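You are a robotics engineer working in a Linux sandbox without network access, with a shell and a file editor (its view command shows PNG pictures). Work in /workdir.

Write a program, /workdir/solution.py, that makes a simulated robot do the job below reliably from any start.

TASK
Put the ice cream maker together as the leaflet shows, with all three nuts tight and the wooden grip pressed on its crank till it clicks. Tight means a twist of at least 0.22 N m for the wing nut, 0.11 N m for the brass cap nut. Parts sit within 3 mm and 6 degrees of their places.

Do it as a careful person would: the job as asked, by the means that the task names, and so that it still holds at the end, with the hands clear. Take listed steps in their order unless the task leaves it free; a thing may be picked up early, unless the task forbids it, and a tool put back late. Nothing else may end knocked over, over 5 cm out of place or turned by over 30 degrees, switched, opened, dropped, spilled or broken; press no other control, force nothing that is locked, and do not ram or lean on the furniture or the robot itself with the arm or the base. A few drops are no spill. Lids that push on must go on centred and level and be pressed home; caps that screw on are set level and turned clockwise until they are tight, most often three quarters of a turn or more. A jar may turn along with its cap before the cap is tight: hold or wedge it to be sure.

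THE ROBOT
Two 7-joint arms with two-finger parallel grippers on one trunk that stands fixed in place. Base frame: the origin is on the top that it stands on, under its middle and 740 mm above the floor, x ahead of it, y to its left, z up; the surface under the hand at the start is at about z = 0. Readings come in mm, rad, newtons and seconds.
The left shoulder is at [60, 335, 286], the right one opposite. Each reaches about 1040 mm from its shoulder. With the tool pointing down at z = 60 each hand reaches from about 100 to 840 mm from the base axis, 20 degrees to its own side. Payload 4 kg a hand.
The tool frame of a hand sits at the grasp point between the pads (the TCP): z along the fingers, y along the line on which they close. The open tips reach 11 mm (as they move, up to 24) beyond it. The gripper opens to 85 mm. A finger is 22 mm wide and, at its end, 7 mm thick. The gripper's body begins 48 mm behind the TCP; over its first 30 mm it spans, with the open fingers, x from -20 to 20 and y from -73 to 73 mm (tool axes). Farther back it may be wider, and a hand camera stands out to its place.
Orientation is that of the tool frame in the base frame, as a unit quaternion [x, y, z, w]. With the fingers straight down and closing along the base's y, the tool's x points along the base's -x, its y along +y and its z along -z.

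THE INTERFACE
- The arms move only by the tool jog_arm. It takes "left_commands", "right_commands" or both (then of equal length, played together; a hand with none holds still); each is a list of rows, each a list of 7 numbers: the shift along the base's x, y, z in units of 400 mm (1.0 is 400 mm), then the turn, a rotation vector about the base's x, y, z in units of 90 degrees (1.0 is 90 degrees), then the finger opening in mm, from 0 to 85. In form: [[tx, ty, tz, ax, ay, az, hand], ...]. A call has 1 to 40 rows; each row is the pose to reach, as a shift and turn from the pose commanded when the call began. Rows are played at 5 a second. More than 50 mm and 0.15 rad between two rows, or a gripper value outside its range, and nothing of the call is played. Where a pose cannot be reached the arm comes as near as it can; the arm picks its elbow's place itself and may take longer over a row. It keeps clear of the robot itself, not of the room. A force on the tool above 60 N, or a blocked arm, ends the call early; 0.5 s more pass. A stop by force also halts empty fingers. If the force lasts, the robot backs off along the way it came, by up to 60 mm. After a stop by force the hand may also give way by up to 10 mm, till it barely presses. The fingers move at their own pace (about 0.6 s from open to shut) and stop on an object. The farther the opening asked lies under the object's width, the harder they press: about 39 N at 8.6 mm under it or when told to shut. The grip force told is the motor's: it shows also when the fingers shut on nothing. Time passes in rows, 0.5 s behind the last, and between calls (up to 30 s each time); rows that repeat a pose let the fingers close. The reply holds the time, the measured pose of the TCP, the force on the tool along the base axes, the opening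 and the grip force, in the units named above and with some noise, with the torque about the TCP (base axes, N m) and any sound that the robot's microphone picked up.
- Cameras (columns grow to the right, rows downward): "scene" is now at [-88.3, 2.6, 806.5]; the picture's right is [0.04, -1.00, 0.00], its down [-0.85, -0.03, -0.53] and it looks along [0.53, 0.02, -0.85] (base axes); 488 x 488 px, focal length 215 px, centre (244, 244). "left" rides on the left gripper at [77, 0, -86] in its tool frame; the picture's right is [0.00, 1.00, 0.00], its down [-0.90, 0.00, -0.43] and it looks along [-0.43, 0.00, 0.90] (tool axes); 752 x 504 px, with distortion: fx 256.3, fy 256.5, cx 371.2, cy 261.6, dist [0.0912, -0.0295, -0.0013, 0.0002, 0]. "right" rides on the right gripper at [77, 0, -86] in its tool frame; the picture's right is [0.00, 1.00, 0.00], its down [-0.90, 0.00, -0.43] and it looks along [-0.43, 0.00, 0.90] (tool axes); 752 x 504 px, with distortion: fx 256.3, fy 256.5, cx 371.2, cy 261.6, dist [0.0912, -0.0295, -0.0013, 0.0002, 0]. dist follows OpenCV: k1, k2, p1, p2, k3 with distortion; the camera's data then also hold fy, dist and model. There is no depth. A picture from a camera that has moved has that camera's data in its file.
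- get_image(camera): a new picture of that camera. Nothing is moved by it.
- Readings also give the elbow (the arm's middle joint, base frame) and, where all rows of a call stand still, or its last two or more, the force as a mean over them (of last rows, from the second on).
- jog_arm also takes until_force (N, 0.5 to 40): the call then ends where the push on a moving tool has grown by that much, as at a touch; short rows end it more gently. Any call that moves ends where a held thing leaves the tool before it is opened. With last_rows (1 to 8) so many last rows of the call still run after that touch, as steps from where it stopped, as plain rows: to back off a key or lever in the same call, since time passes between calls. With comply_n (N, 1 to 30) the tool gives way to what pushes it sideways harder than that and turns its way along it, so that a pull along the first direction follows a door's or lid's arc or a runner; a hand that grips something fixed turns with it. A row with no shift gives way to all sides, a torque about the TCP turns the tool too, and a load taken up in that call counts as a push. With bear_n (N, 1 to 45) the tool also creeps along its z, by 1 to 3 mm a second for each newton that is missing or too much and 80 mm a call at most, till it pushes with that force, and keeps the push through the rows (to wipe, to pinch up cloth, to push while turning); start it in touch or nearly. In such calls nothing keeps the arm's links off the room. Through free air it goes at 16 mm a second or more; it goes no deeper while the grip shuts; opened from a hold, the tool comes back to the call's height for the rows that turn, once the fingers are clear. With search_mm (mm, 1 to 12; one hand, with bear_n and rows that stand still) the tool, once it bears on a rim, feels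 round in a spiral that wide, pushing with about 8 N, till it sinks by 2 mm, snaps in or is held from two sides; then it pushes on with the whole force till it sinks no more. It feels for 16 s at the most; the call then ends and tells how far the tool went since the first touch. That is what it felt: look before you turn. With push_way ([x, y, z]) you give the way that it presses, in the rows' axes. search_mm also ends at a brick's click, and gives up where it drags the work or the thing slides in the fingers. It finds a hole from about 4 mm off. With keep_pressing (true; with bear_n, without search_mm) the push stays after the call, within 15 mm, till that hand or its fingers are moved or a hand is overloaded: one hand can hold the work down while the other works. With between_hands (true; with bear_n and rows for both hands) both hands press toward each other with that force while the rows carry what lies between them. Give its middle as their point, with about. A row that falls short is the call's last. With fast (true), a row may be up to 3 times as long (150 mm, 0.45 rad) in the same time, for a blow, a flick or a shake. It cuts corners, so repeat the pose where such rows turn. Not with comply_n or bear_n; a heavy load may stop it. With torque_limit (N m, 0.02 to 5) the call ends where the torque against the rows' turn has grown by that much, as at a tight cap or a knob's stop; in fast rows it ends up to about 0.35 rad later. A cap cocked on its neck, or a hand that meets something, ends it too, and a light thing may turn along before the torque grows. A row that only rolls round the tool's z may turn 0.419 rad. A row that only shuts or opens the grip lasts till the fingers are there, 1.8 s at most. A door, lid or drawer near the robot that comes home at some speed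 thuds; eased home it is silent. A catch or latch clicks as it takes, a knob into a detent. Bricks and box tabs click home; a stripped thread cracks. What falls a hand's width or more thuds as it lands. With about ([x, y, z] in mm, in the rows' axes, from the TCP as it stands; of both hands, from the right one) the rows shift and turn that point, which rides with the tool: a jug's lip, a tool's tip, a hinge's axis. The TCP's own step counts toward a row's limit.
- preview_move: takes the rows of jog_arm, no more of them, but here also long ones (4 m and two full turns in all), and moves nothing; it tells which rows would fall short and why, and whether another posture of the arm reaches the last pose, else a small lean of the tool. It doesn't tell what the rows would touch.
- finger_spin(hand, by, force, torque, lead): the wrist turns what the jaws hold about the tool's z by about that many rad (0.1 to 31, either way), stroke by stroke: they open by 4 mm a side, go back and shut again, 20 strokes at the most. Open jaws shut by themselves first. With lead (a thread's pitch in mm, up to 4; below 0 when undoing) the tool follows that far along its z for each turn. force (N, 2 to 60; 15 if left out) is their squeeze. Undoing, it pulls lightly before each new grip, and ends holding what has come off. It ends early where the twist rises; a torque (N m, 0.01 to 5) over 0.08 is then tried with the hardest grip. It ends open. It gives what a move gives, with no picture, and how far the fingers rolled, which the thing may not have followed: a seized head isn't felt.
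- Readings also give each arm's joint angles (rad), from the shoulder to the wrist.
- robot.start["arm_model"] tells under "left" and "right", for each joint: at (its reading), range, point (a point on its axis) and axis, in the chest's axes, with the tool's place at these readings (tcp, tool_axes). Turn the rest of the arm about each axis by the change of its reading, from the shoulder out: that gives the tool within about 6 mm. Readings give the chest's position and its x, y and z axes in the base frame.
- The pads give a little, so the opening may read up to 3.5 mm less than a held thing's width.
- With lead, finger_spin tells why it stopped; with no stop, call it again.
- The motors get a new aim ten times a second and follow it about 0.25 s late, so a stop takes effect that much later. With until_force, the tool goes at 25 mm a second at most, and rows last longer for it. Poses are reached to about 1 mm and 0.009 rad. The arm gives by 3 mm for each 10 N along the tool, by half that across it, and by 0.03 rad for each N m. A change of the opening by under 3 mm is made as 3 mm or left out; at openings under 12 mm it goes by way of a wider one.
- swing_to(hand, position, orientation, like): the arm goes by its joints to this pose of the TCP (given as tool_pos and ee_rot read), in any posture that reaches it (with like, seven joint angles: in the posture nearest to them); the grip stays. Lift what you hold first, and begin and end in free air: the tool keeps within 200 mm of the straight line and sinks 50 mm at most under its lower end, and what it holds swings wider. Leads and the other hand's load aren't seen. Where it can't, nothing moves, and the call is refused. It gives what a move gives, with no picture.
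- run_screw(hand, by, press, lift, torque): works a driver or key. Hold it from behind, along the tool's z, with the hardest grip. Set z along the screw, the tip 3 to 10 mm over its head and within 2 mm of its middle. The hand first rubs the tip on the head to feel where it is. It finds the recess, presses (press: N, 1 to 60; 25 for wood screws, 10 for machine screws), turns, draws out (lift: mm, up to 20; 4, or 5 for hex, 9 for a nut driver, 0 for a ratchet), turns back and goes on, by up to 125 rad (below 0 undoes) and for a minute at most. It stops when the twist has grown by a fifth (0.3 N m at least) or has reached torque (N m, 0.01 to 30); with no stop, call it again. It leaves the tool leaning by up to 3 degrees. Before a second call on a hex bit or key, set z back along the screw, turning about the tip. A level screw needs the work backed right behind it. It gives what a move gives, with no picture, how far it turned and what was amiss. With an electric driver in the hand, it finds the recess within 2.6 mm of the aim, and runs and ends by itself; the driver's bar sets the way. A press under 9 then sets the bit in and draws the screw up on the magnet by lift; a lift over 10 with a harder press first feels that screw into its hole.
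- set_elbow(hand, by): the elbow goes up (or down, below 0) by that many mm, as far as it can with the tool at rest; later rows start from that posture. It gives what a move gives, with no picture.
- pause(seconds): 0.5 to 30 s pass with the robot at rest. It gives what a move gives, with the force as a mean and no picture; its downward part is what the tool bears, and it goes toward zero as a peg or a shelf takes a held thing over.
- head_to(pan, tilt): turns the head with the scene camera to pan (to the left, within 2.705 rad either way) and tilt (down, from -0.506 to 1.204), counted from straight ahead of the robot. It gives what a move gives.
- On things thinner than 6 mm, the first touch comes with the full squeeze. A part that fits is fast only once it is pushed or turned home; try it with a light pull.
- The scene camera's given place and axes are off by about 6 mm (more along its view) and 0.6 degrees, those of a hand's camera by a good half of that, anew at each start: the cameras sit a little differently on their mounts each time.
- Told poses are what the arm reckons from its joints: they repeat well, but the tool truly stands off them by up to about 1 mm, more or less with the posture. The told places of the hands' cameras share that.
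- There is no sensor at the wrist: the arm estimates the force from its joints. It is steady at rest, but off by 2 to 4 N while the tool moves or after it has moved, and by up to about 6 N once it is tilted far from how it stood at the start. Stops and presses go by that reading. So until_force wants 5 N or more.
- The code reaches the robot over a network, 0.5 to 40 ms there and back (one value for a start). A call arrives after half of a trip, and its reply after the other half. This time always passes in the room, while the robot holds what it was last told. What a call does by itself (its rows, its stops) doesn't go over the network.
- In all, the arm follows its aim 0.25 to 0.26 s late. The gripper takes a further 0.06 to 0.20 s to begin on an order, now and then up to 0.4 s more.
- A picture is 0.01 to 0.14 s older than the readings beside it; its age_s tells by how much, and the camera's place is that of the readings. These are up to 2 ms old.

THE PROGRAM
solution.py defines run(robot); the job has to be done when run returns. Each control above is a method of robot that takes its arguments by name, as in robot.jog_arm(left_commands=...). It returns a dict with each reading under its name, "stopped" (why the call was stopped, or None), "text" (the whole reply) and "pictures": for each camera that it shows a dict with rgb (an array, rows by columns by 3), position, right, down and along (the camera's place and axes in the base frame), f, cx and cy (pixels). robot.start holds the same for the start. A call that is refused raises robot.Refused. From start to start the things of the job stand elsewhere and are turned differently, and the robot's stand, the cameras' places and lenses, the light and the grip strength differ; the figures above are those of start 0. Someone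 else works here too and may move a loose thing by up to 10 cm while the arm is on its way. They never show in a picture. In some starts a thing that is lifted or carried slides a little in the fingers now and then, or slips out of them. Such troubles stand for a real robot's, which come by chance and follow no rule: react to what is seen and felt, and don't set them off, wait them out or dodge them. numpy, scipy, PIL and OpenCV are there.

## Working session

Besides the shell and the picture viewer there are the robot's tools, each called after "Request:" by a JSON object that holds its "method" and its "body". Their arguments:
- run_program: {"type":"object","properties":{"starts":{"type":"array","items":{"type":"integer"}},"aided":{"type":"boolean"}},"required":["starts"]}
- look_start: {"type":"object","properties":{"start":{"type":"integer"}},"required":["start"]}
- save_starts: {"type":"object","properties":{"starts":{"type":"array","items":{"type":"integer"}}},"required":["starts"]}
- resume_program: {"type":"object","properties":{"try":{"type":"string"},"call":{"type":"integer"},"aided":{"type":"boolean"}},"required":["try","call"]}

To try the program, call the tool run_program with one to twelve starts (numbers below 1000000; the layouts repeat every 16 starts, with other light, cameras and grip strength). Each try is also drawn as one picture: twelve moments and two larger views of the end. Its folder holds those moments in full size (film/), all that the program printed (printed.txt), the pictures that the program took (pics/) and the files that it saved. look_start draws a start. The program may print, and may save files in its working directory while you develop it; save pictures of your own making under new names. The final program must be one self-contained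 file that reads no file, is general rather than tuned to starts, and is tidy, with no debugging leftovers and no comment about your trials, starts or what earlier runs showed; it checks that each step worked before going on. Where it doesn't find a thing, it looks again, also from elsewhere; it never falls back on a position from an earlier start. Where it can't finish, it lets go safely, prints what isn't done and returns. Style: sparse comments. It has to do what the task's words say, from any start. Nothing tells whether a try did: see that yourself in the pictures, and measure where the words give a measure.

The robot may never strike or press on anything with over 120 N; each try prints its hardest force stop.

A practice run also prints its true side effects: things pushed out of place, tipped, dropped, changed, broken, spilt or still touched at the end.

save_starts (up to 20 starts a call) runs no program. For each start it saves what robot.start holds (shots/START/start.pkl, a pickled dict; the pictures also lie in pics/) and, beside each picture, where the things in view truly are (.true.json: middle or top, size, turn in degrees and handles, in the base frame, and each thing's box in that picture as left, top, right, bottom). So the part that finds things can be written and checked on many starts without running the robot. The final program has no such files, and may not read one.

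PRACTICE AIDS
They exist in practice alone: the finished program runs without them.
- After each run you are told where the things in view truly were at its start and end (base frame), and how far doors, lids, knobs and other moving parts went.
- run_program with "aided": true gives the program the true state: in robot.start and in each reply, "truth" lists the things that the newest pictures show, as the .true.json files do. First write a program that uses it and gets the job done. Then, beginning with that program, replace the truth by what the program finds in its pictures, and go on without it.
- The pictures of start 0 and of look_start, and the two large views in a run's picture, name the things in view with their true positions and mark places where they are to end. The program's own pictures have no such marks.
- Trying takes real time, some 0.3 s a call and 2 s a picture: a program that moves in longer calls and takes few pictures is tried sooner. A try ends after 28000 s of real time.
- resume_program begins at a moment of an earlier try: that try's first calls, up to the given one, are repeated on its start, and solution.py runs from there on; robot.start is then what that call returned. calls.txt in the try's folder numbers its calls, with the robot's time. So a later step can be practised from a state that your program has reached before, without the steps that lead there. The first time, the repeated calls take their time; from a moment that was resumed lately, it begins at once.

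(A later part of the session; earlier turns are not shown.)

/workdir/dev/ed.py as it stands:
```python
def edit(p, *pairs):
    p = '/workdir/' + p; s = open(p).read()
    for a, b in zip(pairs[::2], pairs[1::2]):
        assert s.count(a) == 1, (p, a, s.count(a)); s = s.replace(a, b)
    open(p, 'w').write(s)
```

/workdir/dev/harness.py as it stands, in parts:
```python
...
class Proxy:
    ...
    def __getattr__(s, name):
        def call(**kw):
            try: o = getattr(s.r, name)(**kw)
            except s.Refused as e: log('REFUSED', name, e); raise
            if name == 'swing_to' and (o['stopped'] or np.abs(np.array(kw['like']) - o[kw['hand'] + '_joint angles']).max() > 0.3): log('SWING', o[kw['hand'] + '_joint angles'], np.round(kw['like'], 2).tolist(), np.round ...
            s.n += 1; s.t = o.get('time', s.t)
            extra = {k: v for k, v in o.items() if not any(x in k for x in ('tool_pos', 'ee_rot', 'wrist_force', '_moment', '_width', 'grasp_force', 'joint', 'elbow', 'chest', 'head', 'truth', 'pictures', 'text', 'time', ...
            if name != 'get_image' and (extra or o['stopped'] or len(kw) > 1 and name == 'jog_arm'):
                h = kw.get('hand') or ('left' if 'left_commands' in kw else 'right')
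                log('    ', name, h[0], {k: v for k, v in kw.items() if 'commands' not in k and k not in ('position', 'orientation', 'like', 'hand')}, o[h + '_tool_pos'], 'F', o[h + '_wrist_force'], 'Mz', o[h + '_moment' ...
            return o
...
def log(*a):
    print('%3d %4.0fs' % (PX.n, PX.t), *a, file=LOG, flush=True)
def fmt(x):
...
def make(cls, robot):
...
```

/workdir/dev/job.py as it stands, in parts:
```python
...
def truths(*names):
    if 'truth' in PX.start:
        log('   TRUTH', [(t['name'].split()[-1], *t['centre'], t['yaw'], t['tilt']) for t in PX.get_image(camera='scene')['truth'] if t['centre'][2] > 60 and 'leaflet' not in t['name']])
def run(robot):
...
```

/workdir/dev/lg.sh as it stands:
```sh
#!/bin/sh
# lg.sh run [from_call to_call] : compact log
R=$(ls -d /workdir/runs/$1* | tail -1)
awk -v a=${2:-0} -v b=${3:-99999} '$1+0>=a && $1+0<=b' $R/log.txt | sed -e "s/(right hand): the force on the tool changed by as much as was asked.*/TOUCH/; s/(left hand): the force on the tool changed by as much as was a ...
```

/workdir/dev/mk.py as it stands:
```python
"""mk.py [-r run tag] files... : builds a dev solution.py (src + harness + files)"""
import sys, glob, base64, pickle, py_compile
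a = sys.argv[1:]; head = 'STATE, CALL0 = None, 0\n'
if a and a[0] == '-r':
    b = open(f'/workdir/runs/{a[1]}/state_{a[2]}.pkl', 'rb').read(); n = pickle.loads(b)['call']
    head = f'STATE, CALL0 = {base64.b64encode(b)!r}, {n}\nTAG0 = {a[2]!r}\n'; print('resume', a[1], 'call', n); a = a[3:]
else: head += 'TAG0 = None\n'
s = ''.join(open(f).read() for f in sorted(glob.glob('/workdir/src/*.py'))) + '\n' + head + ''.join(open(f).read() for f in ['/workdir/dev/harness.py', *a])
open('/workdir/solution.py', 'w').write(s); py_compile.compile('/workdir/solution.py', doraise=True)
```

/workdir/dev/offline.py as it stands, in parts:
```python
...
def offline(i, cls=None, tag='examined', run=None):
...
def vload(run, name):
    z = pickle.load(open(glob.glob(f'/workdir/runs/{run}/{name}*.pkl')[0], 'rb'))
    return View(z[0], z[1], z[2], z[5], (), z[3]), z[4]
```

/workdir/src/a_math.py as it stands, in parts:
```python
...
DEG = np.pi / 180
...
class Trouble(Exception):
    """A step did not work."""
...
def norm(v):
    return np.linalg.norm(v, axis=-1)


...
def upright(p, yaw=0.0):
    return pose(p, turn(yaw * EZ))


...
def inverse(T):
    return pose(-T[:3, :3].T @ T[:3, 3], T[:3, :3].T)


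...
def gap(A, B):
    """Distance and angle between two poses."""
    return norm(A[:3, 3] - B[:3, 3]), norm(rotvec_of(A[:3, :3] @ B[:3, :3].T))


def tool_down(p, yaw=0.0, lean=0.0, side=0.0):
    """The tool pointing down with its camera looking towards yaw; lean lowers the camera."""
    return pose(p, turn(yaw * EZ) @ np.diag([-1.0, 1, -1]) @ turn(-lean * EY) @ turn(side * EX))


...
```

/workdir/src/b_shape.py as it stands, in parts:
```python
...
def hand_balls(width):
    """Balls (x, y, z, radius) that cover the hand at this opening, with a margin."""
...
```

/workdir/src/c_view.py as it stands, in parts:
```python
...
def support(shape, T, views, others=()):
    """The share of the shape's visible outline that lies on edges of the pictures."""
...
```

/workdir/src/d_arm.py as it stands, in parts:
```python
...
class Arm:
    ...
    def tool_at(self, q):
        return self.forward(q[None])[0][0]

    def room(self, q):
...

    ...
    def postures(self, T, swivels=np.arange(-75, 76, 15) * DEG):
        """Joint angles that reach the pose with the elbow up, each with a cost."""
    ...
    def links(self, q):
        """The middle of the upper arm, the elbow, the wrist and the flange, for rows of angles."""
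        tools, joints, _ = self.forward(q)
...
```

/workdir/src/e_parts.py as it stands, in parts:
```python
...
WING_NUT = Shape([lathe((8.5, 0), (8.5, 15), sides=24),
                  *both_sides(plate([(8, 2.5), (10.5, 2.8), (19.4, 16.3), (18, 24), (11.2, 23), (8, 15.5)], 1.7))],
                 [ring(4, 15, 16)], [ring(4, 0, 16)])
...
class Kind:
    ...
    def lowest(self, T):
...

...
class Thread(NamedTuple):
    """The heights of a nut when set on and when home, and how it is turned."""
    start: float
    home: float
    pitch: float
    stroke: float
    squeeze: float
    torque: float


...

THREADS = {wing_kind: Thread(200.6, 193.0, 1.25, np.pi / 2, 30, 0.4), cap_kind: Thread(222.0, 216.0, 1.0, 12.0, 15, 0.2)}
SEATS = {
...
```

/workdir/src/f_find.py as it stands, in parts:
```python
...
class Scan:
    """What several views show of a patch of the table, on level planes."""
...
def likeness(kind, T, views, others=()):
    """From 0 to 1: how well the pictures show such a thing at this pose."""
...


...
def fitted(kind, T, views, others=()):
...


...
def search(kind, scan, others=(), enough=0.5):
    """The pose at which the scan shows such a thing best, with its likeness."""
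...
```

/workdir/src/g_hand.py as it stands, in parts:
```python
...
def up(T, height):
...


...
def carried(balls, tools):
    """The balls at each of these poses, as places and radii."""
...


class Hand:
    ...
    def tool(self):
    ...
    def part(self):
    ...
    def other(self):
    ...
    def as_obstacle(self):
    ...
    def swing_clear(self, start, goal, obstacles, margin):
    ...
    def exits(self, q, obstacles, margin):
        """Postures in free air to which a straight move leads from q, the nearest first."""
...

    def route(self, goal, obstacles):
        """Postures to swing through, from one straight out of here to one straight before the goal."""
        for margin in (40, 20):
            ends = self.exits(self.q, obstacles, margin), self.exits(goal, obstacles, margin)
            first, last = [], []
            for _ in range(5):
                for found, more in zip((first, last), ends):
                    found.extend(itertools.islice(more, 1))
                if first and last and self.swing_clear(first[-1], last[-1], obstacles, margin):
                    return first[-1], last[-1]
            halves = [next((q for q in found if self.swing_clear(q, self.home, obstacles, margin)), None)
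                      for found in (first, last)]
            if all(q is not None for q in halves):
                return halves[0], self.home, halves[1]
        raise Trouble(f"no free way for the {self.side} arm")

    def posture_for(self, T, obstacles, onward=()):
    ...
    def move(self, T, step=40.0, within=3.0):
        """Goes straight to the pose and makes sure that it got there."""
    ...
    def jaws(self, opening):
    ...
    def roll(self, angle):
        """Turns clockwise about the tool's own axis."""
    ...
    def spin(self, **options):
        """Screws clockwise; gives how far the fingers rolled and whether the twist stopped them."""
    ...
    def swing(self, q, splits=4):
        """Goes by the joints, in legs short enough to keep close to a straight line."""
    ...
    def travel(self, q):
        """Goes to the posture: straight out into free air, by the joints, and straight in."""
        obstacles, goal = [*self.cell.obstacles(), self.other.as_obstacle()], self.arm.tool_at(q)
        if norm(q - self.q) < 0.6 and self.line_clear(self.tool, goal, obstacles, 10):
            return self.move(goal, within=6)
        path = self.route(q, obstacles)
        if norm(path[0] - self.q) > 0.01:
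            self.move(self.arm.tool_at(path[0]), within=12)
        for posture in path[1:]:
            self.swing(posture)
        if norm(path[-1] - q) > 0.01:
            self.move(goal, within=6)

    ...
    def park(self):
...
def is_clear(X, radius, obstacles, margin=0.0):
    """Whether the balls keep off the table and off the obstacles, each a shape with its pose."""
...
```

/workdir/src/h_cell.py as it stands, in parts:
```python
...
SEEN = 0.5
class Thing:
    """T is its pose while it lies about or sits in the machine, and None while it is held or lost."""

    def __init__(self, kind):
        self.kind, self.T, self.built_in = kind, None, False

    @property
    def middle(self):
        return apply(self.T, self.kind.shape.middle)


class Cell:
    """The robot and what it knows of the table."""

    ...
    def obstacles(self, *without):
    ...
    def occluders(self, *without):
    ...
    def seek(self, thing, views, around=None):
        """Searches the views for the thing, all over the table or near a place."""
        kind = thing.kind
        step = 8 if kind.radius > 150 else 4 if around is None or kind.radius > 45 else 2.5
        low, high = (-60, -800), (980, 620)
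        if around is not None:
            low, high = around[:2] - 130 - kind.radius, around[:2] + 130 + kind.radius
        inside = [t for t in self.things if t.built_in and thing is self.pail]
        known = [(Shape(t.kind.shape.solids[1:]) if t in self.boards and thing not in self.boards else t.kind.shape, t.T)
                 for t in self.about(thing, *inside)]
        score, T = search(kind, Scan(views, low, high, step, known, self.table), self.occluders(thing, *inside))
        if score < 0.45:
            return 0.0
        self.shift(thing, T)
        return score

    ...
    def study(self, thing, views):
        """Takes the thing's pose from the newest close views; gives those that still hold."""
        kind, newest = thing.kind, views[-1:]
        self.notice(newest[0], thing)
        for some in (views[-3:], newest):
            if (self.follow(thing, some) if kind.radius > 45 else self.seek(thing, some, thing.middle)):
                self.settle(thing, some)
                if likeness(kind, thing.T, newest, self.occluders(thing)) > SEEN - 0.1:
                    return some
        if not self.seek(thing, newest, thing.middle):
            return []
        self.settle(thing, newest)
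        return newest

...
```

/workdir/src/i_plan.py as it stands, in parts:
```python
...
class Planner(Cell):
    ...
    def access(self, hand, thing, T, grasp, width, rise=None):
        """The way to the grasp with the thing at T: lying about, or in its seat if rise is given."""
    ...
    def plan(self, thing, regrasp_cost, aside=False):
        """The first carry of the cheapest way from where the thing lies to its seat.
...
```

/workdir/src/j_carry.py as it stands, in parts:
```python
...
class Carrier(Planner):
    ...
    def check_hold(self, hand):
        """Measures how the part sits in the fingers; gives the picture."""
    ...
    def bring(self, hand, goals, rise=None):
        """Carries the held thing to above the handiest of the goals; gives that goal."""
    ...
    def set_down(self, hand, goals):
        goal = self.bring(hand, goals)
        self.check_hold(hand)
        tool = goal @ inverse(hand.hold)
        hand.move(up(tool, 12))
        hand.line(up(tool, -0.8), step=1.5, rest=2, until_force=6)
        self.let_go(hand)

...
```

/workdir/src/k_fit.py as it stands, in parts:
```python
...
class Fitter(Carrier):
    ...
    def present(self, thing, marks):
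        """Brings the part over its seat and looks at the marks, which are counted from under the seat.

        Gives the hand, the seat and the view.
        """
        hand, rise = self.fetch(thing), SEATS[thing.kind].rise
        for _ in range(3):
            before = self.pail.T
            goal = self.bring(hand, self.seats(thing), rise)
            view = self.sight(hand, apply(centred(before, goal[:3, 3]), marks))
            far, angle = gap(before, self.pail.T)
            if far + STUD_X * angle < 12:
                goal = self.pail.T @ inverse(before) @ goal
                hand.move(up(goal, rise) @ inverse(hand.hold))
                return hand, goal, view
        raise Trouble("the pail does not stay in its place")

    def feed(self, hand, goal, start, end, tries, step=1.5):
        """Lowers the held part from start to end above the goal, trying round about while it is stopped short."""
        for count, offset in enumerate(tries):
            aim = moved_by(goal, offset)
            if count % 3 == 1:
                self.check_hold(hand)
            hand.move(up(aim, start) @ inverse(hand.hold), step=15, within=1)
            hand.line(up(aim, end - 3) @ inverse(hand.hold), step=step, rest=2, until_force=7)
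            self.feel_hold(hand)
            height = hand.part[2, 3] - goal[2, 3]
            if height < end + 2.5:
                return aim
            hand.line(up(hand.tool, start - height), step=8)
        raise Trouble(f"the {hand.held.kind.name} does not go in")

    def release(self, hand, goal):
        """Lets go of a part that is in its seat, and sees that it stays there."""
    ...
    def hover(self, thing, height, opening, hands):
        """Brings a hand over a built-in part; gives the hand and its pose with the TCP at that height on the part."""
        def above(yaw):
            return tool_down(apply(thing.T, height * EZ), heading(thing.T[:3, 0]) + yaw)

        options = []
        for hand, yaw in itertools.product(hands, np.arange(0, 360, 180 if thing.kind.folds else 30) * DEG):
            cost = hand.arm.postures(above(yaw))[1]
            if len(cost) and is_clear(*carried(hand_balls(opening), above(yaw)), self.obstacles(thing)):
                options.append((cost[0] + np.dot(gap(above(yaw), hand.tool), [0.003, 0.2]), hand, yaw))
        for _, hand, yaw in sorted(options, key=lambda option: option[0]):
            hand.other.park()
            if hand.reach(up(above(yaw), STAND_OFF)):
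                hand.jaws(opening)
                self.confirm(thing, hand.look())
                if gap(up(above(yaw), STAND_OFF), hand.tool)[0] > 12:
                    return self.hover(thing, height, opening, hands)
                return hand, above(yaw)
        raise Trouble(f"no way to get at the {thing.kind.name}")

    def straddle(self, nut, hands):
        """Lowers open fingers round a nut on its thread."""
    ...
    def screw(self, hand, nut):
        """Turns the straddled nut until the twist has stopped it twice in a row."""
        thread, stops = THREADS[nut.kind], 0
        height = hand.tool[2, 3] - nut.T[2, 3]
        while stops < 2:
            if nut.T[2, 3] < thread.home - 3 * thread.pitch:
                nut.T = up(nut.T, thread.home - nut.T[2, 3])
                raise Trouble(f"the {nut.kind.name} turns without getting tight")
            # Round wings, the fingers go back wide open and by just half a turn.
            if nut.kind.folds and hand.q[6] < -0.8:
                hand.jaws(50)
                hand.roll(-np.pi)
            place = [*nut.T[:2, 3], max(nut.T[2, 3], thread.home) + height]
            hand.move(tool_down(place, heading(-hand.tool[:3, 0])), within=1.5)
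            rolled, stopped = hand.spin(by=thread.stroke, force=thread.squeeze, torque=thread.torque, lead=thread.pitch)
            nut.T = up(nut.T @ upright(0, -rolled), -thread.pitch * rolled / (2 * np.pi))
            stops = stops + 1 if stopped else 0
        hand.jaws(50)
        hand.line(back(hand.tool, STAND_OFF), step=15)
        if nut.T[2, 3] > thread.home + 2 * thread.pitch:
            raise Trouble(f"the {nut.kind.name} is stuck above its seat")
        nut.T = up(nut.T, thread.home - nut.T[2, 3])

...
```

```bash
cd /workdir; cat > /tmp/x.py <<'EOF'
def nut():
    return [(t['centre'], t['yaw']) for t in PX.get_image(camera='left')['truth'] if t['name'] == 'wing nut' and t['centre'][2] > 100]
def run(robot):
    c = make(Job, robot); h = c.hands[0]; h.opening = 46
    log(fmt(h.tool), h.q, h.width, nut())
    log(PX.preview_move(left_commands=[[0, 0, 0, 0, 0, -k / 6, 46] for k in range(1, 20)])['text'][:600])
    for k, by in enumerate([1.5, 1.5]):
        t = PX.t
        h.spin(by=by, force=30, torque=0.4, lead=1.25)
        log('by', by, 'took %.0f' % (PX.t - t), fmt(h.tool), h.q, nut())
EOF
python3 dev/mk.py -r 038_start26 s4 /tmp/x.py; sed -n 60,66p runs/038_start26/calls.txt
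```

```text
resume 038_start26 call 204
60 168.1 s jog_arm
61 169.8 s jog_arm
62 170.5 s jog_arm
63 170.5 s get_image
64 173.3 s jog_arm
65 177.7 s swing_to
66 182.0 s swing_to
```

Request:
{"method": "resume_program", "body": {"try": "038_start26", "call": 329, "aided": true}}

```text
start 26: the program crashed; ended at 697 s after 2 calls; force stops 1, the hardest at 62 N; side effects: none; picture: runs/040_start26/film.png
truly, at the start (base frame, mm): ice cream pail middle [311.0, -170.0, 104.0], turned 135.0 degrees; cream can middle [135.0, -48.0, 78.0], turned 133.0 degrees; dasher middle [330.0, 24.0, 32.0], turned 75.0 degrees; can lid middle [498.0, -294.0, 21.0], turned 135.0 degrees; cross frame middle [674.0, -339.0, 29.0], turned 44.0 degrees; crank arm middle [569.0, -234.0, 26.0], turned 135.0 degrees; wing nut middle [721.0, -374.0, 8.0], turned 110.0 degrees; wing nut middle [655.0, -130.0, 16.0], turned 25.0 degrees; brass cap nut middle [534.0, -43.0, 10.0], turned -162.0 degrees; crank grip middle [717.0, -167.0, 16.0], turned 45.0 degrees; ice cream maker leaflet middle [370.0, -550.0, 133.0], turned 139.0 degrees
truly, at the end (base frame, mm): ice cream pail middle [311.0, -170.0, 104.0], turned 135.0 degrees; cream can middle [310.0, -170.0, 89.0], turned -66.0 degrees; dasher middle [308.0, -177.0, 123.0], turned -125.0 degrees; can lid middle [312.0, -164.0, 187.0], turned 152.0 degrees; cross frame middle [360.0, -121.0, 161.0], turned 153.0 degrees; crank arm middle [569.0, -234.0, 26.0], turned 135.0 degrees; wing nut middle [233.0, -92.0, 213.0], turned 135.0 degrees; brass cap nut middle [534.0, -43.0, 10.0], turned -162.0 degrees; crank grip middle [717.0, -167.0, 16.0], turned 45.0 degrees; ice cream parts board middle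 [217.0, 113.0, 9.0], turned 135.0 degrees; ice cream maker leaflet middle [370.0, -550.0, 133.0], turned 139.0 degrees
truly, parts that move: toaster browning dial turns from 0 (shut) to 250 (open) degrees: 100 at the start, 100 to 100 on the way, 100 at the end; toaster lever slides from 0 (shut) to 76 (open) mm: -0 at the start, -0 to -0 on the way, -0 at the end
Traceback (most recent call last):
  File "solution.py", line 2345, in run
    log(PX.preview_move(left_commands=[[0, 0, 0, 0, 0, -k / 6, 46] for k in range(1, 20)])['text'][:600])
        ~~~~~~~~~~~~~~~^^^^^^^^^^^^^^^^^^^^^^^^^^^^^^^^^^^^^^^^^^^^^^^^^^^^^^^^^^^^^^^^^^^
  File "solution.py", line 2267, in call
    log('    ', name, h[0], {k: v for k, v in kw.items() if 'commands' not in k and k not in ('position', 'orientation', 'like', 'hand')}, o[h + '_tool_pos'], 'F', o[h + '_wrist_force'], 'Mz', o[h + '_moment'][2], 'w', o[h + '_width'], (o['stopped'] or '').replace('stopped in ', '').replace('the commanded pose now lies on the row', '')[:110], extra or '')
                                                                                                                                           ~^^^^^^^^^^^^^^^^^
KeyError: 'left_tool_pos'
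```

```bash
cd /workdir; W=700 dev/lg.sh 040
```

```text
205 0s [232.9 -92.8 230.2] z[-0.008 0.007 -1. ] yaw 135.8 [ 0.8 0.5 -0.6 1.6 0.3 1.2 2.5] 45.6 [([233.0, -92.0, 213.0], 135.0)]
```

```bash
cd /workdir; python3 - <<'EOF'
exec(open('dev/ed.py').read())
edit('dev/harness.py', "if name != 'get_image' and (extra", "if name not in ('get_image', 'preview_move') and (extra",
"'w', o[h + '_width'], (o", "'w', o[h + '_width'], np.array(o[h + '_joint angles']) if name == 'finger_spin' else '', (o")
EOF
cat > /tmp/x.py <<'EOF'
def nut():
    return [(t['centre'], t['yaw']) for t in PX.get_image(camera='left')['truth'] if t['name'] == 'wing nut' and t['centre'][2] > 100]
def run(robot):
    c = make(Job, robot); r = c.hands[1]; n = r.held; c.frame.built_in = True
    c.release(r, r.part)
    h = c.straddle(n, [c.hands[0]])
    log(fmt(h.tool), h.q, h.width, nut())
    log(PX.preview_move(left_commands=[[0, 0, 0, 0, 0, -k / 6, 46] for k in range(1, 20)])['text'][:600])
    for k, by in enumerate([1.5, np.pi / 2, 1.5]):
        t = PX.t
        h.spin(by=by, force=30, torque=0.4, lead=1.25)
        log('by', by, 'took %.0f' % (PX.t - t), fmt(h.tool), h.q, nut())
EOF
python3 dev/mk.py -r 024_start26 nut_on dev/job.py /tmp/x.py
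```

```text
resume 024_start26 call 311
```

Request:
{"method": "resume_program", "body": {"try": "024_start26", "call": 311, "aided": true}}

```text
start 26: the program crashed; ended at 618 s after 5 calls; force stops 0; side effects: none; picture: runs/041_start26/film.png
truly, at the start (base frame, mm): ice cream pail middle [311.0, -170.0, 104.0], turned 135.0 degrees; cream can middle [135.0, -48.0, 78.0], turned 133.0 degrees; dasher middle [330.0, 24.0, 32.0], turned 75.0 degrees; can lid middle [498.0, -294.0, 21.0], turned 135.0 degrees; cross frame middle [674.0, -339.0, 29.0], turned 44.0 degrees; crank arm middle [569.0, -234.0, 26.0], turned 135.0 degrees; wing nut middle [721.0, -374.0, 8.0], turned 110.0 degrees; wing nut middle [655.0, -130.0, 16.0], turned 25.0 degrees; brass cap nut middle [534.0, -43.0, 10.0], turned -162.0 degrees; crank grip middle [717.0, -167.0, 16.0], turned 45.0 degrees; ice cream maker leaflet middle [370.0, -550.0, 133.0], turned 139.0 degrees
truly, at the end (base frame, mm): ice cream pail middle [311.0, -170.0, 104.0], turned 135.0 degrees; cream can middle [311.0, -170.0, 89.0], turned -94.0 degrees; dasher middle [311.0, -170.0, 123.0], turned -120.0 degrees; can lid middle [311.0, -171.0, 166.0], turned -121.0 degrees; cross frame middle [312.0, -170.0, 192.0], turned 135.0 degrees; crank arm middle [569.0, -234.0, 26.0], turned 135.0 degrees; wing nut middle [389.0, -248.0, 213.0], turned -29.0 degrees; wing nut middle [655.0, -130.0, 16.0], turned 25.0 degrees; brass cap nut middle [534.0, -43.0, 10.0], turned -162.0 degrees; crank grip middle [717.0, -167.0, 16.0], turned 45.0 degrees; ice cream maker leaflet middle [370.0, -550.0, 133.0], turned 139.0 degrees
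Traceback (most recent call last):
  File "solution.py", line 2371, in run
    h = c.straddle(n, [c.hands[0]])
  File "solution.py", line 2019, in straddle
    hand, tool = self.hover(nut, pinch.point[2] - pinch.depth + tip_reach(pinch.width), 46, hands)
                 ~~~~~~~~~~^^^^^^^^^^^^^^^^^^^^^^^^^^^^^^^^^^^^^^^^^^^^^^^^^^^^^^^^^^^^^^^^^^^^^^^
  File "solution.py", line 2014, in hover
    raise Trouble(f"no way to get at the {thing.kind.name}")
<run_path>.Trouble: no way to get at the wing nut
```

```bash
cd /workdir; W=700 dev/lg.sh 041
```

```text
315 614s locate wing nut -> True [ 388.9 -247.8 200.5] z[ 0.002 -0.002 1. ] yaw -29.5 sup 0.78 like 0.72 
```

```bash
cd /workdir; cat > /tmp/t2.py <<'EOF'
exec(open('/workdir/dev/offline.py').read())
c = offline(26, Job, 'nut_on', '/workdir/runs/024_start26')
for t in c.things: print(t.kind.name, None if t.T is None else t.T[:3, 3], t.built_in)
for yaw in (-29.5, 150.5):
    T = tool_down([388.9, -247.8, 227.5], yaw * DEG)
    for h in c.hands: print(h.side, h.arm.postures(T)[0][:1])
    print([is_clear(*carried(hand_balls(46), T), [o]) for o in c.obstacles()])
EOF
python3 /tmp/t2.py
```

```text
pail [ 311.33 -169.28   -0.03] False
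leaflet [ 369.44 -550.35    0.18] False
can [ 311.34 -169.31   15.97] True
lid [ 311.39 -169.59  152.97] True
frame [ 311.4  -169.65  179.97] True
board [216.36 113.65   0.52] False
board [ 590.57 -271.53   -0.18] False
crank [ 591.29 -255.99    9.56] False
dasher [ 311.34 -169.32   19.47] True
cap nut [533.32 -41.91   1.98] False
grip [ 695.05 -178.26   18.62] False
wing nut None False
wing nut [ 648.21 -119.61   15.94] False
left [[ 1.05  0.99  0.    0.52 -0.    1.63  2.6 ]]
right [[0.24 0.17 0.   1.95 0.   1.02 2.39]]
[True, True, True, True, True, True, True, True, True, True, True, True, True]
left [[ 1.05  0.99  0.    0.52  0.    1.63 -0.54]]
right [[ 0.24  0.17  0.    1.95 -0.    1.02 -0.76]]
[True, True, True, True, True, True, True, True, True, True, True, True, True]
```

```bash
cd /workdir; cat > /tmp/x.py <<'EOF'
def run(robot):
    c = make(Job, robot); h = c.hands[0]
    for h in c.hands: h.move(up(h.tool, max(365 - h.tool[2, 3], 0)), within=12)
    c.hands[1].swing(c.hands[1].home); h = c.hands[0]
    T = tool_down([233, -92, 330], 135.8 * DEG); h.swing(h.arm.postures(T)[0][0]); log(h.q)
    for dx in (0, -45, 45):
        t = PX.preview_move(left_commands=[[dx / 400, 0, -0.25, 0, 0, -k / 6, 46] for k in range(0, 22)])['text']
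        log(dx, t[:900])
    for k in range(11):
        h.roll(0.5); log(fmt(h.tool), h.q, c.reply['stopped'])
EOF
python3 dev/mk.py /tmp/x.py
```

```text
(no output)
```

Request:
{"method": "run_program", "body": {"starts": [26], "aided": true}}

```text
start 26: the program ran to its end; ended at 39 s after 18 calls; force stops 0; side effects: none; picture: runs/042_start26/film.png
truly, at the start (base frame, mm): ice cream pail middle [311.0, -170.0, 104.0], turned 135.0 degrees; cream can middle [135.0, -48.0, 78.0], turned 133.0 degrees; dasher middle [330.0, 24.0, 32.0], turned 75.0 degrees; can lid middle [498.0, -294.0, 21.0], turned 135.0 degrees; cross frame middle [674.0, -339.0, 29.0], turned 44.0 degrees; crank arm middle [569.0, -234.0, 26.0], turned 135.0 degrees; wing nut middle [721.0, -374.0, 8.0], turned 110.0 degrees; wing nut middle [655.0, -130.0, 16.0], turned 25.0 degrees; brass cap nut middle [534.0, -43.0, 10.0], turned -162.0 degrees; crank grip middle [717.0, -167.0, 16.0], turned 45.0 degrees; ice cream maker leaflet middle [370.0, -550.0, 133.0], turned 139.0 degrees
truly, at the end (base frame, mm): ice cream pail middle [311.0, -170.0, 104.0], turned 135.0 degrees; cream can middle [135.0, -48.0, 78.0], turned 133.0 degrees; dasher middle [330.0, 24.0, 32.0], turned 75.0 degrees; can lid middle [498.0, -294.0, 21.0], turned 135.0 degrees; cross frame middle [674.0, -339.0, 29.0], turned 44.0 degrees; crank arm middle [569.0, -234.0, 26.0], turned 135.0 degrees; wing nut middle [721.0, -374.0, 8.0], turned 110.0 degrees; wing nut middle [655.0, -130.0, 16.0], turned 25.0 degrees; brass cap nut middle [534.0, -43.0, 10.0], turned -162.0 degrees; crank grip middle [717.0, -167.0, 16.0], turned 45.0 degrees; ice cream maker leaflet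 middle [370.0, -550.0, 133.0], turned 139.0 degrees; ice cream parts board middle [217.0, 113.0, 9.0], turned 135.0 degrees
```

```bash
cd /workdir; cat runs/042*/log.txt | cut -c1-900
```

```text
  4   27s [ 1.2  0.4  0.   1.4 -0.   1.4 -0.4]
  5   27s 0 left hand would fall short: row 19, 20, 21, 22 (row 19: joint 6, 7 at its end (1 is at the shoulder); short by 2.0 mm and 0.157 rad; another posture of the arm reaches the last pose)
  6   27s -45 left hand would fall short: row 20, 21, 22 (row 20: joint 6, 7 at its end (1 is at the shoulder); short by 2.0 mm and 0.279 rad; another posture of the arm reaches the last pose)
  7   27s 45 left hand would fall short: row 19, 20, 21, 22 (row 19: joint 6, 7 at its end (1 is at the shoulder); short by 1.0 mm and 0.314 rad; another posture of the arm reaches the last pose)
  8   28s [232.8 -91.7 330.1] z[ 0.003  0.    -1.   ] yaw -73.0 [ 0.9  0.4 -0.4  1.3  0.2  1.4 -0. ] None
  9   29s [233.4 -91.9 330.1] z[ 0.002  0.001 -1.   ] yaw -101.4 [ 0.7  0.5 -0.8  1.3  0.4  1.5  0.3] None
 10   30s [233.1 -92.2 329.6] z[ 0.003 -0.001 -1.   ] yaw -130.3 [ 0.6  0.5 -1.   1.3  0.4  1.5  0.7] None
 11   32s [233.2 -92.5 329.6] z[ 0.006  0.001 -1.   ] yaw -158.8 [ 0.5  0.6 -1.2  1.3  0.5  1.6  1.1] None
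 12   33s [232.7 -92.1 330. ] z[ 0.008  0.003 -1.   ] yaw 172.5 [ 0.5  0.7 -1.3  1.3  0.7  1.6  1.5] None
 13   34s [233.4 -92.3 330.1] z[ 0.001  0.004 -1.   ] yaw 143.9 [ 0.5  0.8 -1.5  1.3  0.8  1.7  1.9] None
 14   35s [233.5 -92.1 329.1] z[ 0.004  0.01  -1.   ] yaw 115.2 [ 0.5  0.8 -1.6  1.3  0.9  1.8  2.4] None
 15   36s [233.3 -91.9 329.6] z[ 0.002  0.004 -1.   ] yaw 86.4 [ 0.5  0.9 -1.8  1.3  1.   1.9  2.8] None
 16   37s      jog_arm l {} [231.9, -91.1, 329.9] F [-0.2, 0.0, 1.5] Mz -0.01 w 85.2   {'left hand out of reach, approached as far as the arm can': 'row 2 (row 2: joint 6, 7 at its end (1 is at the shoulder); short by 1.0 mm and 0.105 rad)'}
 16   37s [231.9 -91.1 329.9] z[ 0.005 -0.004 -1.   ] yaw 63.1 [ 0.6  1.1 -2.   1.3  1.1  2.   3.1] None
 17   38s      jog_arm l {} [232.1, -91.0, 329.4] F [0.3, -0.4, 1.7] Mz -0.02 w 85.2   {'left hand out of reach, approached as far as the arm can': 'row 1 (row 1: joint 6, 7 at its end (1 is at the shoulder); short by 1.0 mm and 0.244 rad)'}
 17   38s [232.1 -91.  329.4] z[ 0.004 -0.002 -1.   ] yaw 63.3 [ 0.6  1.1 -2.   1.3  1.1  2.   3.1] None
 18   39s      jog_arm l {} [230.8, -90.7, 328.3] F [1.1, -0.3, 1.1] Mz 0.01 w 85.2   {'left hand out of reach, approached as far as the arm can': 'row 1 (row 1: joint 6, 7 at its end (1 is at the shoulder); short by 1.0 mm and 0.244 rad)'}
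 18   39s [230.8 -90.7 328.3] z[ 0.004 -0.002 -1.   ] yaw 62.8 [ 0.6  1.1 -2.   1.3  1.1  2.   3.1] None
```

```bash
cd /workdir; X='jog_arm|STATE' dev/lg.sh 038_start17 37 268 | cut -c1-150| grep -v -E 'study (can|lid|frame|dasher|pail)|pick'; echo; X='jog_arm' dev/lg.sh 038_start20 71 85
```

```text
 37 117s TRUTH [('pail', 346.0, -134.0, 104.0, 135.0, 0), ('can', 173.0, 32.0, 81.0, 9.0, 0)]
 37 117s ===== 1 putting the can in
 46 135s plan can -> [5] right cost 0.1 lean 0/0 pinch [ -0. -49.3 135. ] w2 at [ 0. 0. 12.8] final 
 56 158s check_hold -> . can pinch at [-0. -0.6 12.8] axis [ 0.004 0.01 -1. ] w 3.2 sup 0.90 
 62 166s check_hold -> . can pinch at [ 0.1 -1. 12.9] axis [ 0.003 0.004 -1. ] w 3.2 sup 0.90 
 62 166s find_pail -> None [ 345.8 -136.4 0.1] z[ 0.001 -0. 1. ] yaw -44.8 
 67 177s feed -> [ 345.9 -136.4 16.1] z[ 0.001 -0. 1. ] yaw 120.2 held at [ 345.5 -135.7 16. ] z[0.002 0.001 1. ] yaw 119.9 
 71 181s locate can -> True [ 345.7 -137.1 16.1] z[ 0.001 -0. 1. ] yaw 119.9 sup 0.96 like 0.89 
 72 181s TRUTH [('pail', 346.0, -134.0, 104.0, 135.0, 0), ('can', 346.0, -136.0, 89.0, -27.0, 0)]
 72 181s ===== 2 putting the dasher in
 83 206s plan dasher -> [5] left cost 5.2 lean 30/0 pinch [ 0. 0. 178.] w10 at [ 0. 0. 18.9] final 
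 97 249s check_hold -> . dasher pinch at [ 0.4 0.1 20.2] axis [-0.866 0. -0.5 ] w 10.1 sup 0.92 
 98 251s REFUSED swing_to it found no way there; nothing moved
104 268s check_hold -> . dasher pinch at [ 0.3 0.1 21. ] axis [-0.868 -0.001 -0.497] w 10.1 sup 0.91 
104 268s find_pail -> None [ 348.9 -134.1 0.1] z[-0.002 0. 1. ] yaw -44.9 
105 270s locate can -> True [ 348. -134.8 16.1] yaw 119.8 sup 0.70 like 0.49 
109 277s feed -> [ 348. -134.7 19.6] z[-0.002 0. 1. ] yaw 143.1 held at [ 348.4 -134. 131.1] z[-0.004 -0.002 1. ] yaw 143.2 
112 284s feed -> [ 348. -134.7 19.6] z[-0.002 0. 1. ] yaw 143.1 held at [ 349. -134.4 36.5] z[-0.005 -0.004 1. ] yaw 142.7 
115 289s feed -> [ 348. -134.7 19.6] z[-0.002 0. 1. ] yaw 143.1 held at [ 348.4 -134.9 19.6] z[-0.006 -0.003 1. ] yaw 143.1 
119 293s locate dasher -> True [ 346.9 -135.7 19.6] z[ 0.057 -0.017 0.998] yaw 144.8 sup 0.82 like 0.30 
120 293s TRUTH [('pail', 346.0, -134.0, 104.0, 135.0, 0), ('can', 346.0, -136.0, 89.0, -27.0, 0), ('dasher', 344.0, -138.0, 123.0, 143.0, 2)]
120 293s ===== 3 pressing the lid on
131 318s plan lid -> [5] right cost 0.9 lean 0/0 pinch [ 0. 0. 19.] w29 at [ 0. 0. 17.6] final (2.4s)
143 336s check_hold -> . lid pinch at [-1.1 0. 17.2] axis [-0.004 0.003 -1. ] w 30.1 sup 0.90 
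149 345s check_hold -> . lid pinch at [-0.7 -0.1 16.9] axis [-0.008 -0.003 -1. ] w 30.1 sup 0.92 
149 345s find_pail -> None [ 347.1 -136.4 0. ] yaw -44.7 
150 346s locate can -> False [ 346.2 -137. 16. ] z[ 0.001 -0. 1. ] yaw 120.0 sup 0.00 like 0.00 
150 346s pin_top -> . [ 342.1 -143.2 226.5] from [-5. -6.8 0. ] eye [ 7.4 7.8 193. ] 
154 354s feed -> [ 342.1 -143.2 153. ] yaw -119.7 held at [ 341.9 -142.7 197.8] z[ 0.004 -0.004 1. ] yaw -119.7 
158 360s feed -> [ 346.3 -137. 153. ] yaw -119.7 held at [ 346.8 -137.2 154.4] z[-0.002 0.001 1. ] yaw -119.7 
163 367s locate lid -> True [ 347.3 -138.4 153. ] yaw -119.7 sup 0.89 like 0.82 
164 367s TRUTH [('pail', 346.0, -134.0, 104.0, 135.0, 0), ('can', 346.0, -136.0, 89.0, -27.0, 0), ('dasher', 346.0, -137.0, 123.0, 143.0, 1), ('lid', 
164 367s ===== 4 putting the frame on
174 391s plan frame -> [5] right cost 0.9 lean 6/-0 pinch [ 0. 0. 13.] w35 at [-0. 0. 14.5] final 
185 408s check_hold -> . frame pinch at [-1.1 0.1 14.9] axis [ 0.102 0.005 -0.995] w 33.1 sup 0.89 
191 417s check_hold -> . frame pinch at [-1.3 0. 14.6] axis [ 0.103 0.006 -0.995] w 33.1 sup 0.93 
191 417s find_pail -> None [ 345.9 -134.6 0.3] z[-0. 0.003 1. ] yaw -44.9 
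192 419s locate lid -> True [ 345.9 -134.7 153.3] z[-0. 0.004 1. ] yaw -119.9 sup 0.88 like 0.86 
196 425s feed -> [ 345.9 -134.7 181.3] z[-0. 0.003 1. ] yaw 135.1 held at [ 345.8 -134.8 219.2] z[0.001 0.005 1. ] yaw 135.2 
200 434s feed -> [ 345.8 -133.9 181.3] z[-0. 0.003 1. ] yaw 135.1 held at [ 345.9 -133.6 181.8] z[0. 0.003 1. ] yaw 135.0 
204 438s locate frame -> True [ 346.4 -133.2 181.3] z[-0. 0.004 1. ] yaw 134.9 sup 0.89 like 0.86 
205 438s TRUTH [('pail', 346.0, -134.0, 104.0, 135.0, 0), ('can', 346.0, -136.0, 89.0, -27.0, 0), ('dasher', 347.0, -135.0, 123.0, 143.0, 0), ('lid', 
205 438s ===== 5 tightening wing nut 1
211 449s study wing nut -> [1] [ 751.4 -192.8 16.5] z[-0.795 0.606 0. ] yaw -127.3 like 0.83 
216 462s study wing nut -> [2] [ 751.6 -191.7 16.6] z[-0.81 0.587 -0. ] yaw -125.9 like 0.76 0.71 
216 462s plan wing nut -> [5] right cost 5.5 lean 45/0 pinch [ 0. 0. 17.] w38 at [-6.5 0. 18.6] [200. 135. 8.] yaw 75.0 
222 482s study wing nut -> [3] [ 751.3 -193.3 16.5] z[-0.787 0.617 0. ] yaw -128.1 like 0.83 0.66 0.82 (1.6s)
229 493s check_hold -> . wing nut pinch at [-7.9 0.1 17.5] axis [-0.706 0.016 -0.708] w 38.9 sup 0.87 
229 493s !!!!! TROUBLE no way to bring the wing nut there
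232 495s check_hold -> . wing nut pinch at [-8. 0.2 17.6] axis [-0.706 0.02 -0.708] w 38.9 sup 0.88 
235 498s check_hold -> . wing nut pinch at [-8. 0.3 17.4] axis [-0.716 0.024 -0.697] w 38.9 sup 0.84 
248 538s locate frame -> True [ 346.2 -135.3 181.1] z[ 0.001 -0.001 1. ] yaw 135.0 sup 0.89 like 0.86 
248 538s find_pail -> None [ 346.2 -135.3 0. ] yaw -45.0 
251 544s study wing nut -> [1] [ 716.6 -431.8 8.5] z[-0.471 0.882 0. ] yaw -151.9 like 0.86 
254 551s study wing nut -> [2] [ 716.8 -431.6 8.5] z[-0.487 0.873 0. ] yaw -150.8 like 0.83 0.73 
254 551s plan wing nut -> [5] right cost 5.5 lean 45/0 pinch [ 0. 0. 17.] w38 at [-6.5 0. 18.6] [200. 135. 8.] yaw 75.0 
260 561s study wing nut -> [3] [ 716.9 -431.8 8.5] z[-0.494 0.87 0. ] yaw -150.4 like 0.83 0.68 0.81 (1.8s)
266 571s check_hold -> . wing nut pinch at [-7.3 -0.2 17.9] axis [-0.7 -0.017 -0.713] w 38.9 sup 0.83 
266 571s !!!!! TROUBLE no way to bring the wing nut there

 71 183s TRUTH [('pail', 265.0, -101.0, 104.0, -135.0, 0), ('can', 267.0, -101.0, 89.0, -112.0, 0)]
 71 183s STATE s1 call 71
 71 183s ===== 2 putting the dasher in
 77 191s study dasher -> [1] [175.3 49.2 45.5] z[-0.96 0.268 -0.083] yaw -109.5 like 0.70 
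 81 201s study dasher -> [2] [173.2 49.6 44.2] z[-0.961 0.265 -0.071] yaw -108.8 like 0.65 0.77 
 81 201s plan dasher -> [5] left cost 3.9 lean 64/-6 pinch [ 0. 0. 178.] w10 at [ 0. -0. 18.9] final 
 83 208s pick TROUBLE no free way for the left arm
 83 208s !!!!! TROUBLE no free way for the left arm
```

```bash
cd /workdir; cat > /tmp/t2.py <<'EOF'
exec(open('/workdir/dev/offline.py').read())
c = offline(20, Job, 's2', '/workdir/runs/038_start20')
print([h.arm.sign for h in c.hands])
p = c.plan(c.dasher, 3); h = p.hand
way = c.access(h, c.dasher, c.dasher.T, p.grasp, p.pinch.width)
print(h.side, way.tool, way.behind, way.opening)
obs = [*c.obstacles(), h.other.as_obstacle()]
for w in (85, way.opening):
    c.reply[h.side + '_width'] = w
    for m in (40, 20, 10):
        print(w, m, [h.arm.tool_at(q)[:3, 3] for q in h.exits(way.behind, obs, m)])
    try: print(len(h.route(way.behind, obs)))
    except Trouble as e: print(e)
EOF
python3 /tmp/t2.py
```

```text
[array([-1.,  1.,  1.,  1.,  1.,  1.,  1.]), array([ 1.,  1., -1.,  1., -1.,  1., -1.])]
left [[  0.39  -0.26   0.88 -14.18]
 [ -0.2   -0.96  -0.2  100.49]
 [  0.9   -0.1   -0.43  38.83]
 [  0.     0.     0.     1.  ]] [-0.07 -1.1  -2.61  1.86  0.25  1.17 -2.47] 30
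85 40 [array([-34.44, 150.34, 116.5 ]), array([-71.61, 113.17, 176.5 ]), array([-71.61, 113.17, 246.5 ]), array([-71.61, 113.17, 336.5 ])]
85 20 [array([-56.74, 128.04, 116.5 ]), array([-71.61, 113.17, 176.5 ]), array([-71.61, 113.17, 246.5 ]), array([-71.61, 113.17, 336.5 ])]
85 10 [array([-71.61, 113.17,  66.5 ]), array([-71.61, 113.17, 116.5 ]), array([-71.61, 113.17, 176.5 ]), array([-71.61, 113.17, 246.5 ]), array([-71.61, 113.17, 336.5 ])]
no free way for the left arm
30 40 [array([-56.74, 128.04, 116.5 ]), array([-71.61, 113.17, 176.5 ]), array([-71.61, 113.17, 246.5 ]), array([-71.61, 113.17, 336.5 ])]
30 20 [array([-71.61, 113.17,  66.5 ]), array([-71.61, 113.17, 116.5 ]), array([-71.61, 113.17, 176.5 ]), array([-71.61, 113.17, 246.5 ]), array([-71.61, 113.17, 336.5 ])]
30 10 [array([-71.61, 113.17,  66.5 ]), array([-71.61, 113.17, 116.5 ]), array([-71.61, 113.17, 176.5 ]), array([-71.61, 113.17, 246.5 ]), array([-71.61, 113.17, 336.5 ])]
no free way for the left arm
```

```bash
cd /workdir; cat > /tmp/e.py <<'EOF'
exec(open('dev/ed.py').read())
edit('src/g_hand.py',
'''            halves = [next((q for q in found if self.swing_clear(q, self.home, obstacles, margin)), None)
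                      for found in (first, last)]
            if all(q is not None for q in halves):
                return halves[0], self.home, halves[1]
        raise Trouble(f"no free way for the {self.side} arm")
''', '''            for via in self.detours(first[-1], last[-1]) if first and last else ():
                if self.swing_clear(via, via, obstacles, margin):
                    halves = [next((q for q in found[::-2] if self.swing_clear(q, via, obstacles, margin)), None)
                              for found in (first, last)]
                    if all(q is not None for q in halves):
                        return halves[0], via, halves[1]
        raise Trouble(f"no free way for the {self.side} arm")

    def detours(self, start, goal):
        """Postures to pass through: the parked one, then ones ever farther from the direct way."""
        chance = np.random.default_rng(0)
        q = start + (goal - start) * chance.random((400, 7)) + chance.normal(0, 0.4, (400, 7))
        q = q[(self.arm.room(q).min(1) > 0.1) & (q[:, 3] > 0.3) & (self.arm.links(q)[:, 1:, 2].min(1) > 300)]
        return [self.home, *q[np.argsort(norm(q - start) + norm(q - goal))[:80]]]
''',
'''    def route(self, goal, obstacles):
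        """Postures to swing through, from one straight out of here to one straight before the goal."""
        for margin in (40, 20):
            ends = self.exits(self.q, obstacles, margin), self.exits(goal, obstacles, margin)
''', '''    def route(self, start, goal):
        """Postures to swing through, from one straight out of the start to one straight before the goal."""
        obstacles = [*self.cell.obstacles(), self.other.as_obstacle()]
        for margin in (40, 20):
            ends = self.exits(start, obstacles, margin), self.exits(goal, obstacles, margin)
''',
'path = self.route(q, obstacles)', 'path = self.route(self.q, q)',
'''    @property
    def width(self):''', '''    @property
    def roll_room(self):
        """How far the wrist can still turn clockwise."""
        return self.arm.high[6] - self.q[6] * self.arm.sign[6]

    @property
    def width(self):''')
edit('src/h_cell.py',
'''        score, T = search(kind, Scan(views, low, high, step, known, self.table), self.occluders(thing, *inside))
        if score < 0.45:
            return 0.0
''', '''        others = self.occluders(thing, *inside)
        score, T = search(kind, Scan(views, low, high, step, known, self.table), others)
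        if thing.T is not None:
            score, T = max((score, T), fitted(kind, thing.T, views, others), key=lambda fit: fit[0])
        if score < 0.45 and (score < 0.3 or support(kind.shape, T, views, others) < 0.65):
            return 0.0
''',
'''                if likeness(kind, thing.T, newest, self.occluders(thing)) > SEEN - 0.1:''',
'''                if support(kind.shape, thing.T, newest, self.occluders(thing)) > SEEN:''')
edit('src/j_carry.py',
'''        hand.other.park()
        hand.travel(way.behind)
        for _ in range(3):''', '''        hand.other.park()
        hand.travel(way.behind)
        for _ in range(3):''',
'''        goal = self.bring(hand, goals)
        self.check_hold(hand)
        tool = goal @ inverse(hand.hold)
''', '''        def clearing(goal):
            """The goal, raised where the finger tips would stand out below the part."""
            X, radius = carried(hand_balls(round(hand.pinch.width)), goal @ inverse(hand.hold))
            return up(goal, np.clip(hand.held.kind.lowest(goal) + 0.05 - np.min(X[..., 2] - radius), 0, 5))

        goal = self.bring(hand, np.array([clearing(goal) for goal in goals]))
        self.check_hold(hand)
        tool = goal @ inverse(hand.hold)
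''')
edit('src/k_fit.py',
'''                goal = self.pail.T @ inverse(before) @ goal
                hand.move(up(goal, rise) @ inverse(hand.hold))
                return hand, goal, view
''', '''                return hand, self.pail.T @ inverse(before) @ goal, view
''',
'''        for count, offset in enumerate(tries):
''', '''        over = up(goal, max(start, hand.part[2, 3] - goal[2, 3]))
        if gap(over, hand.part)[0] > 4:
            hand.move(over @ inverse(hand.hold), step=25)
        for count, offset in enumerate(tries):
''',
'''            if nut.kind.folds and hand.q[6] < -0.8:
                hand.jaws(50)
                hand.roll(-np.pi)
''', '''            if nut.kind.folds and hand.roll_room < 2.4:
                hand.jaws(50)
                hand.roll(-np.pi)
            stroke = min(hand.roll_room - 0.9, np.pi) if nut.kind.folds else 4 * np.pi
''', 'by=thread.stroke', 'by=stroke')
edit('src/e_parts.py', '    stroke: float\n', '', '1.25, np.pi / 2, 30', '1.25, 30', '1.0, 12.0, 15', '1.0, 15')
edit('dev/job.py', "t['yaw'], t['tilt'])", "t.get('yaw'), t.get('tilt'))", "and 'leaflet' not in t['name']", "and 'leaflet' not in t['name'] and 'toaster' not in t['name']")
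EOF
python3 /tmp/e.py; cat > /tmp/t2.py <<'EOF'
exec(open('/workdir/dev/offline.py').read())
c = offline(20, Job, 's2', '/workdir/runs/038_start20')
p = c.plan(c.dasher, 3); h = p.hand
way = c.access(h, c.dasher, c.dasher.T, p.grasp, p.pinch.width)
t = time.time(); r = h.route(h.q, way.behind); print(r, [h.arm.tool_at(q)[:3, 3] for q in r], time.time() - t)
for name in ('v237', 'v240', 'v243', 'v278', 'v281', 'v297'):
    v, Ts = vload('038_start26', name); s, T = fitted(wing_kind, upright([394.3, 74.8, 0], 30 * DEG), [v]); print(name, s, support(WING_NUT, T, [v]), support(WING_NUT, Ts[0], [v]))
EOF
python3 /tmp/t2.py
```

```text
(array([ 1.9 , -0.16,  1.95,  0.26,  0.38,  1.99,  3.  ]), array([ 1.58, -0.6 , -0.54,  1.02,  0.82,  1.91,  0.79]), array([ 0.05, -0.54, -2.45,  1.76,  0.49,  1.73, -2.23])) [array([395.54, 512.12, 780.79]), array([ 94.99, 247.83, 779.12]), array([-71.61, 113.17, 336.5 ])] 0.6341743469238281
v237 0.6625740945418587 0.851063829787234 0.8377098479247506
v240 0.37429808436554235 0.8266927075537146 0.5223471009818973
v243 0.4790911185806632 0.8509121004508563 0.28753336208564895
v278 0.4151825351658002 0.7090960017625434 0.7411830952617837
v281 0.43703837397173767 0.8400284346354823 0.5933779604026272
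v297 0.4753844457742466 0.8443618717057954 0.8290024333095501
```

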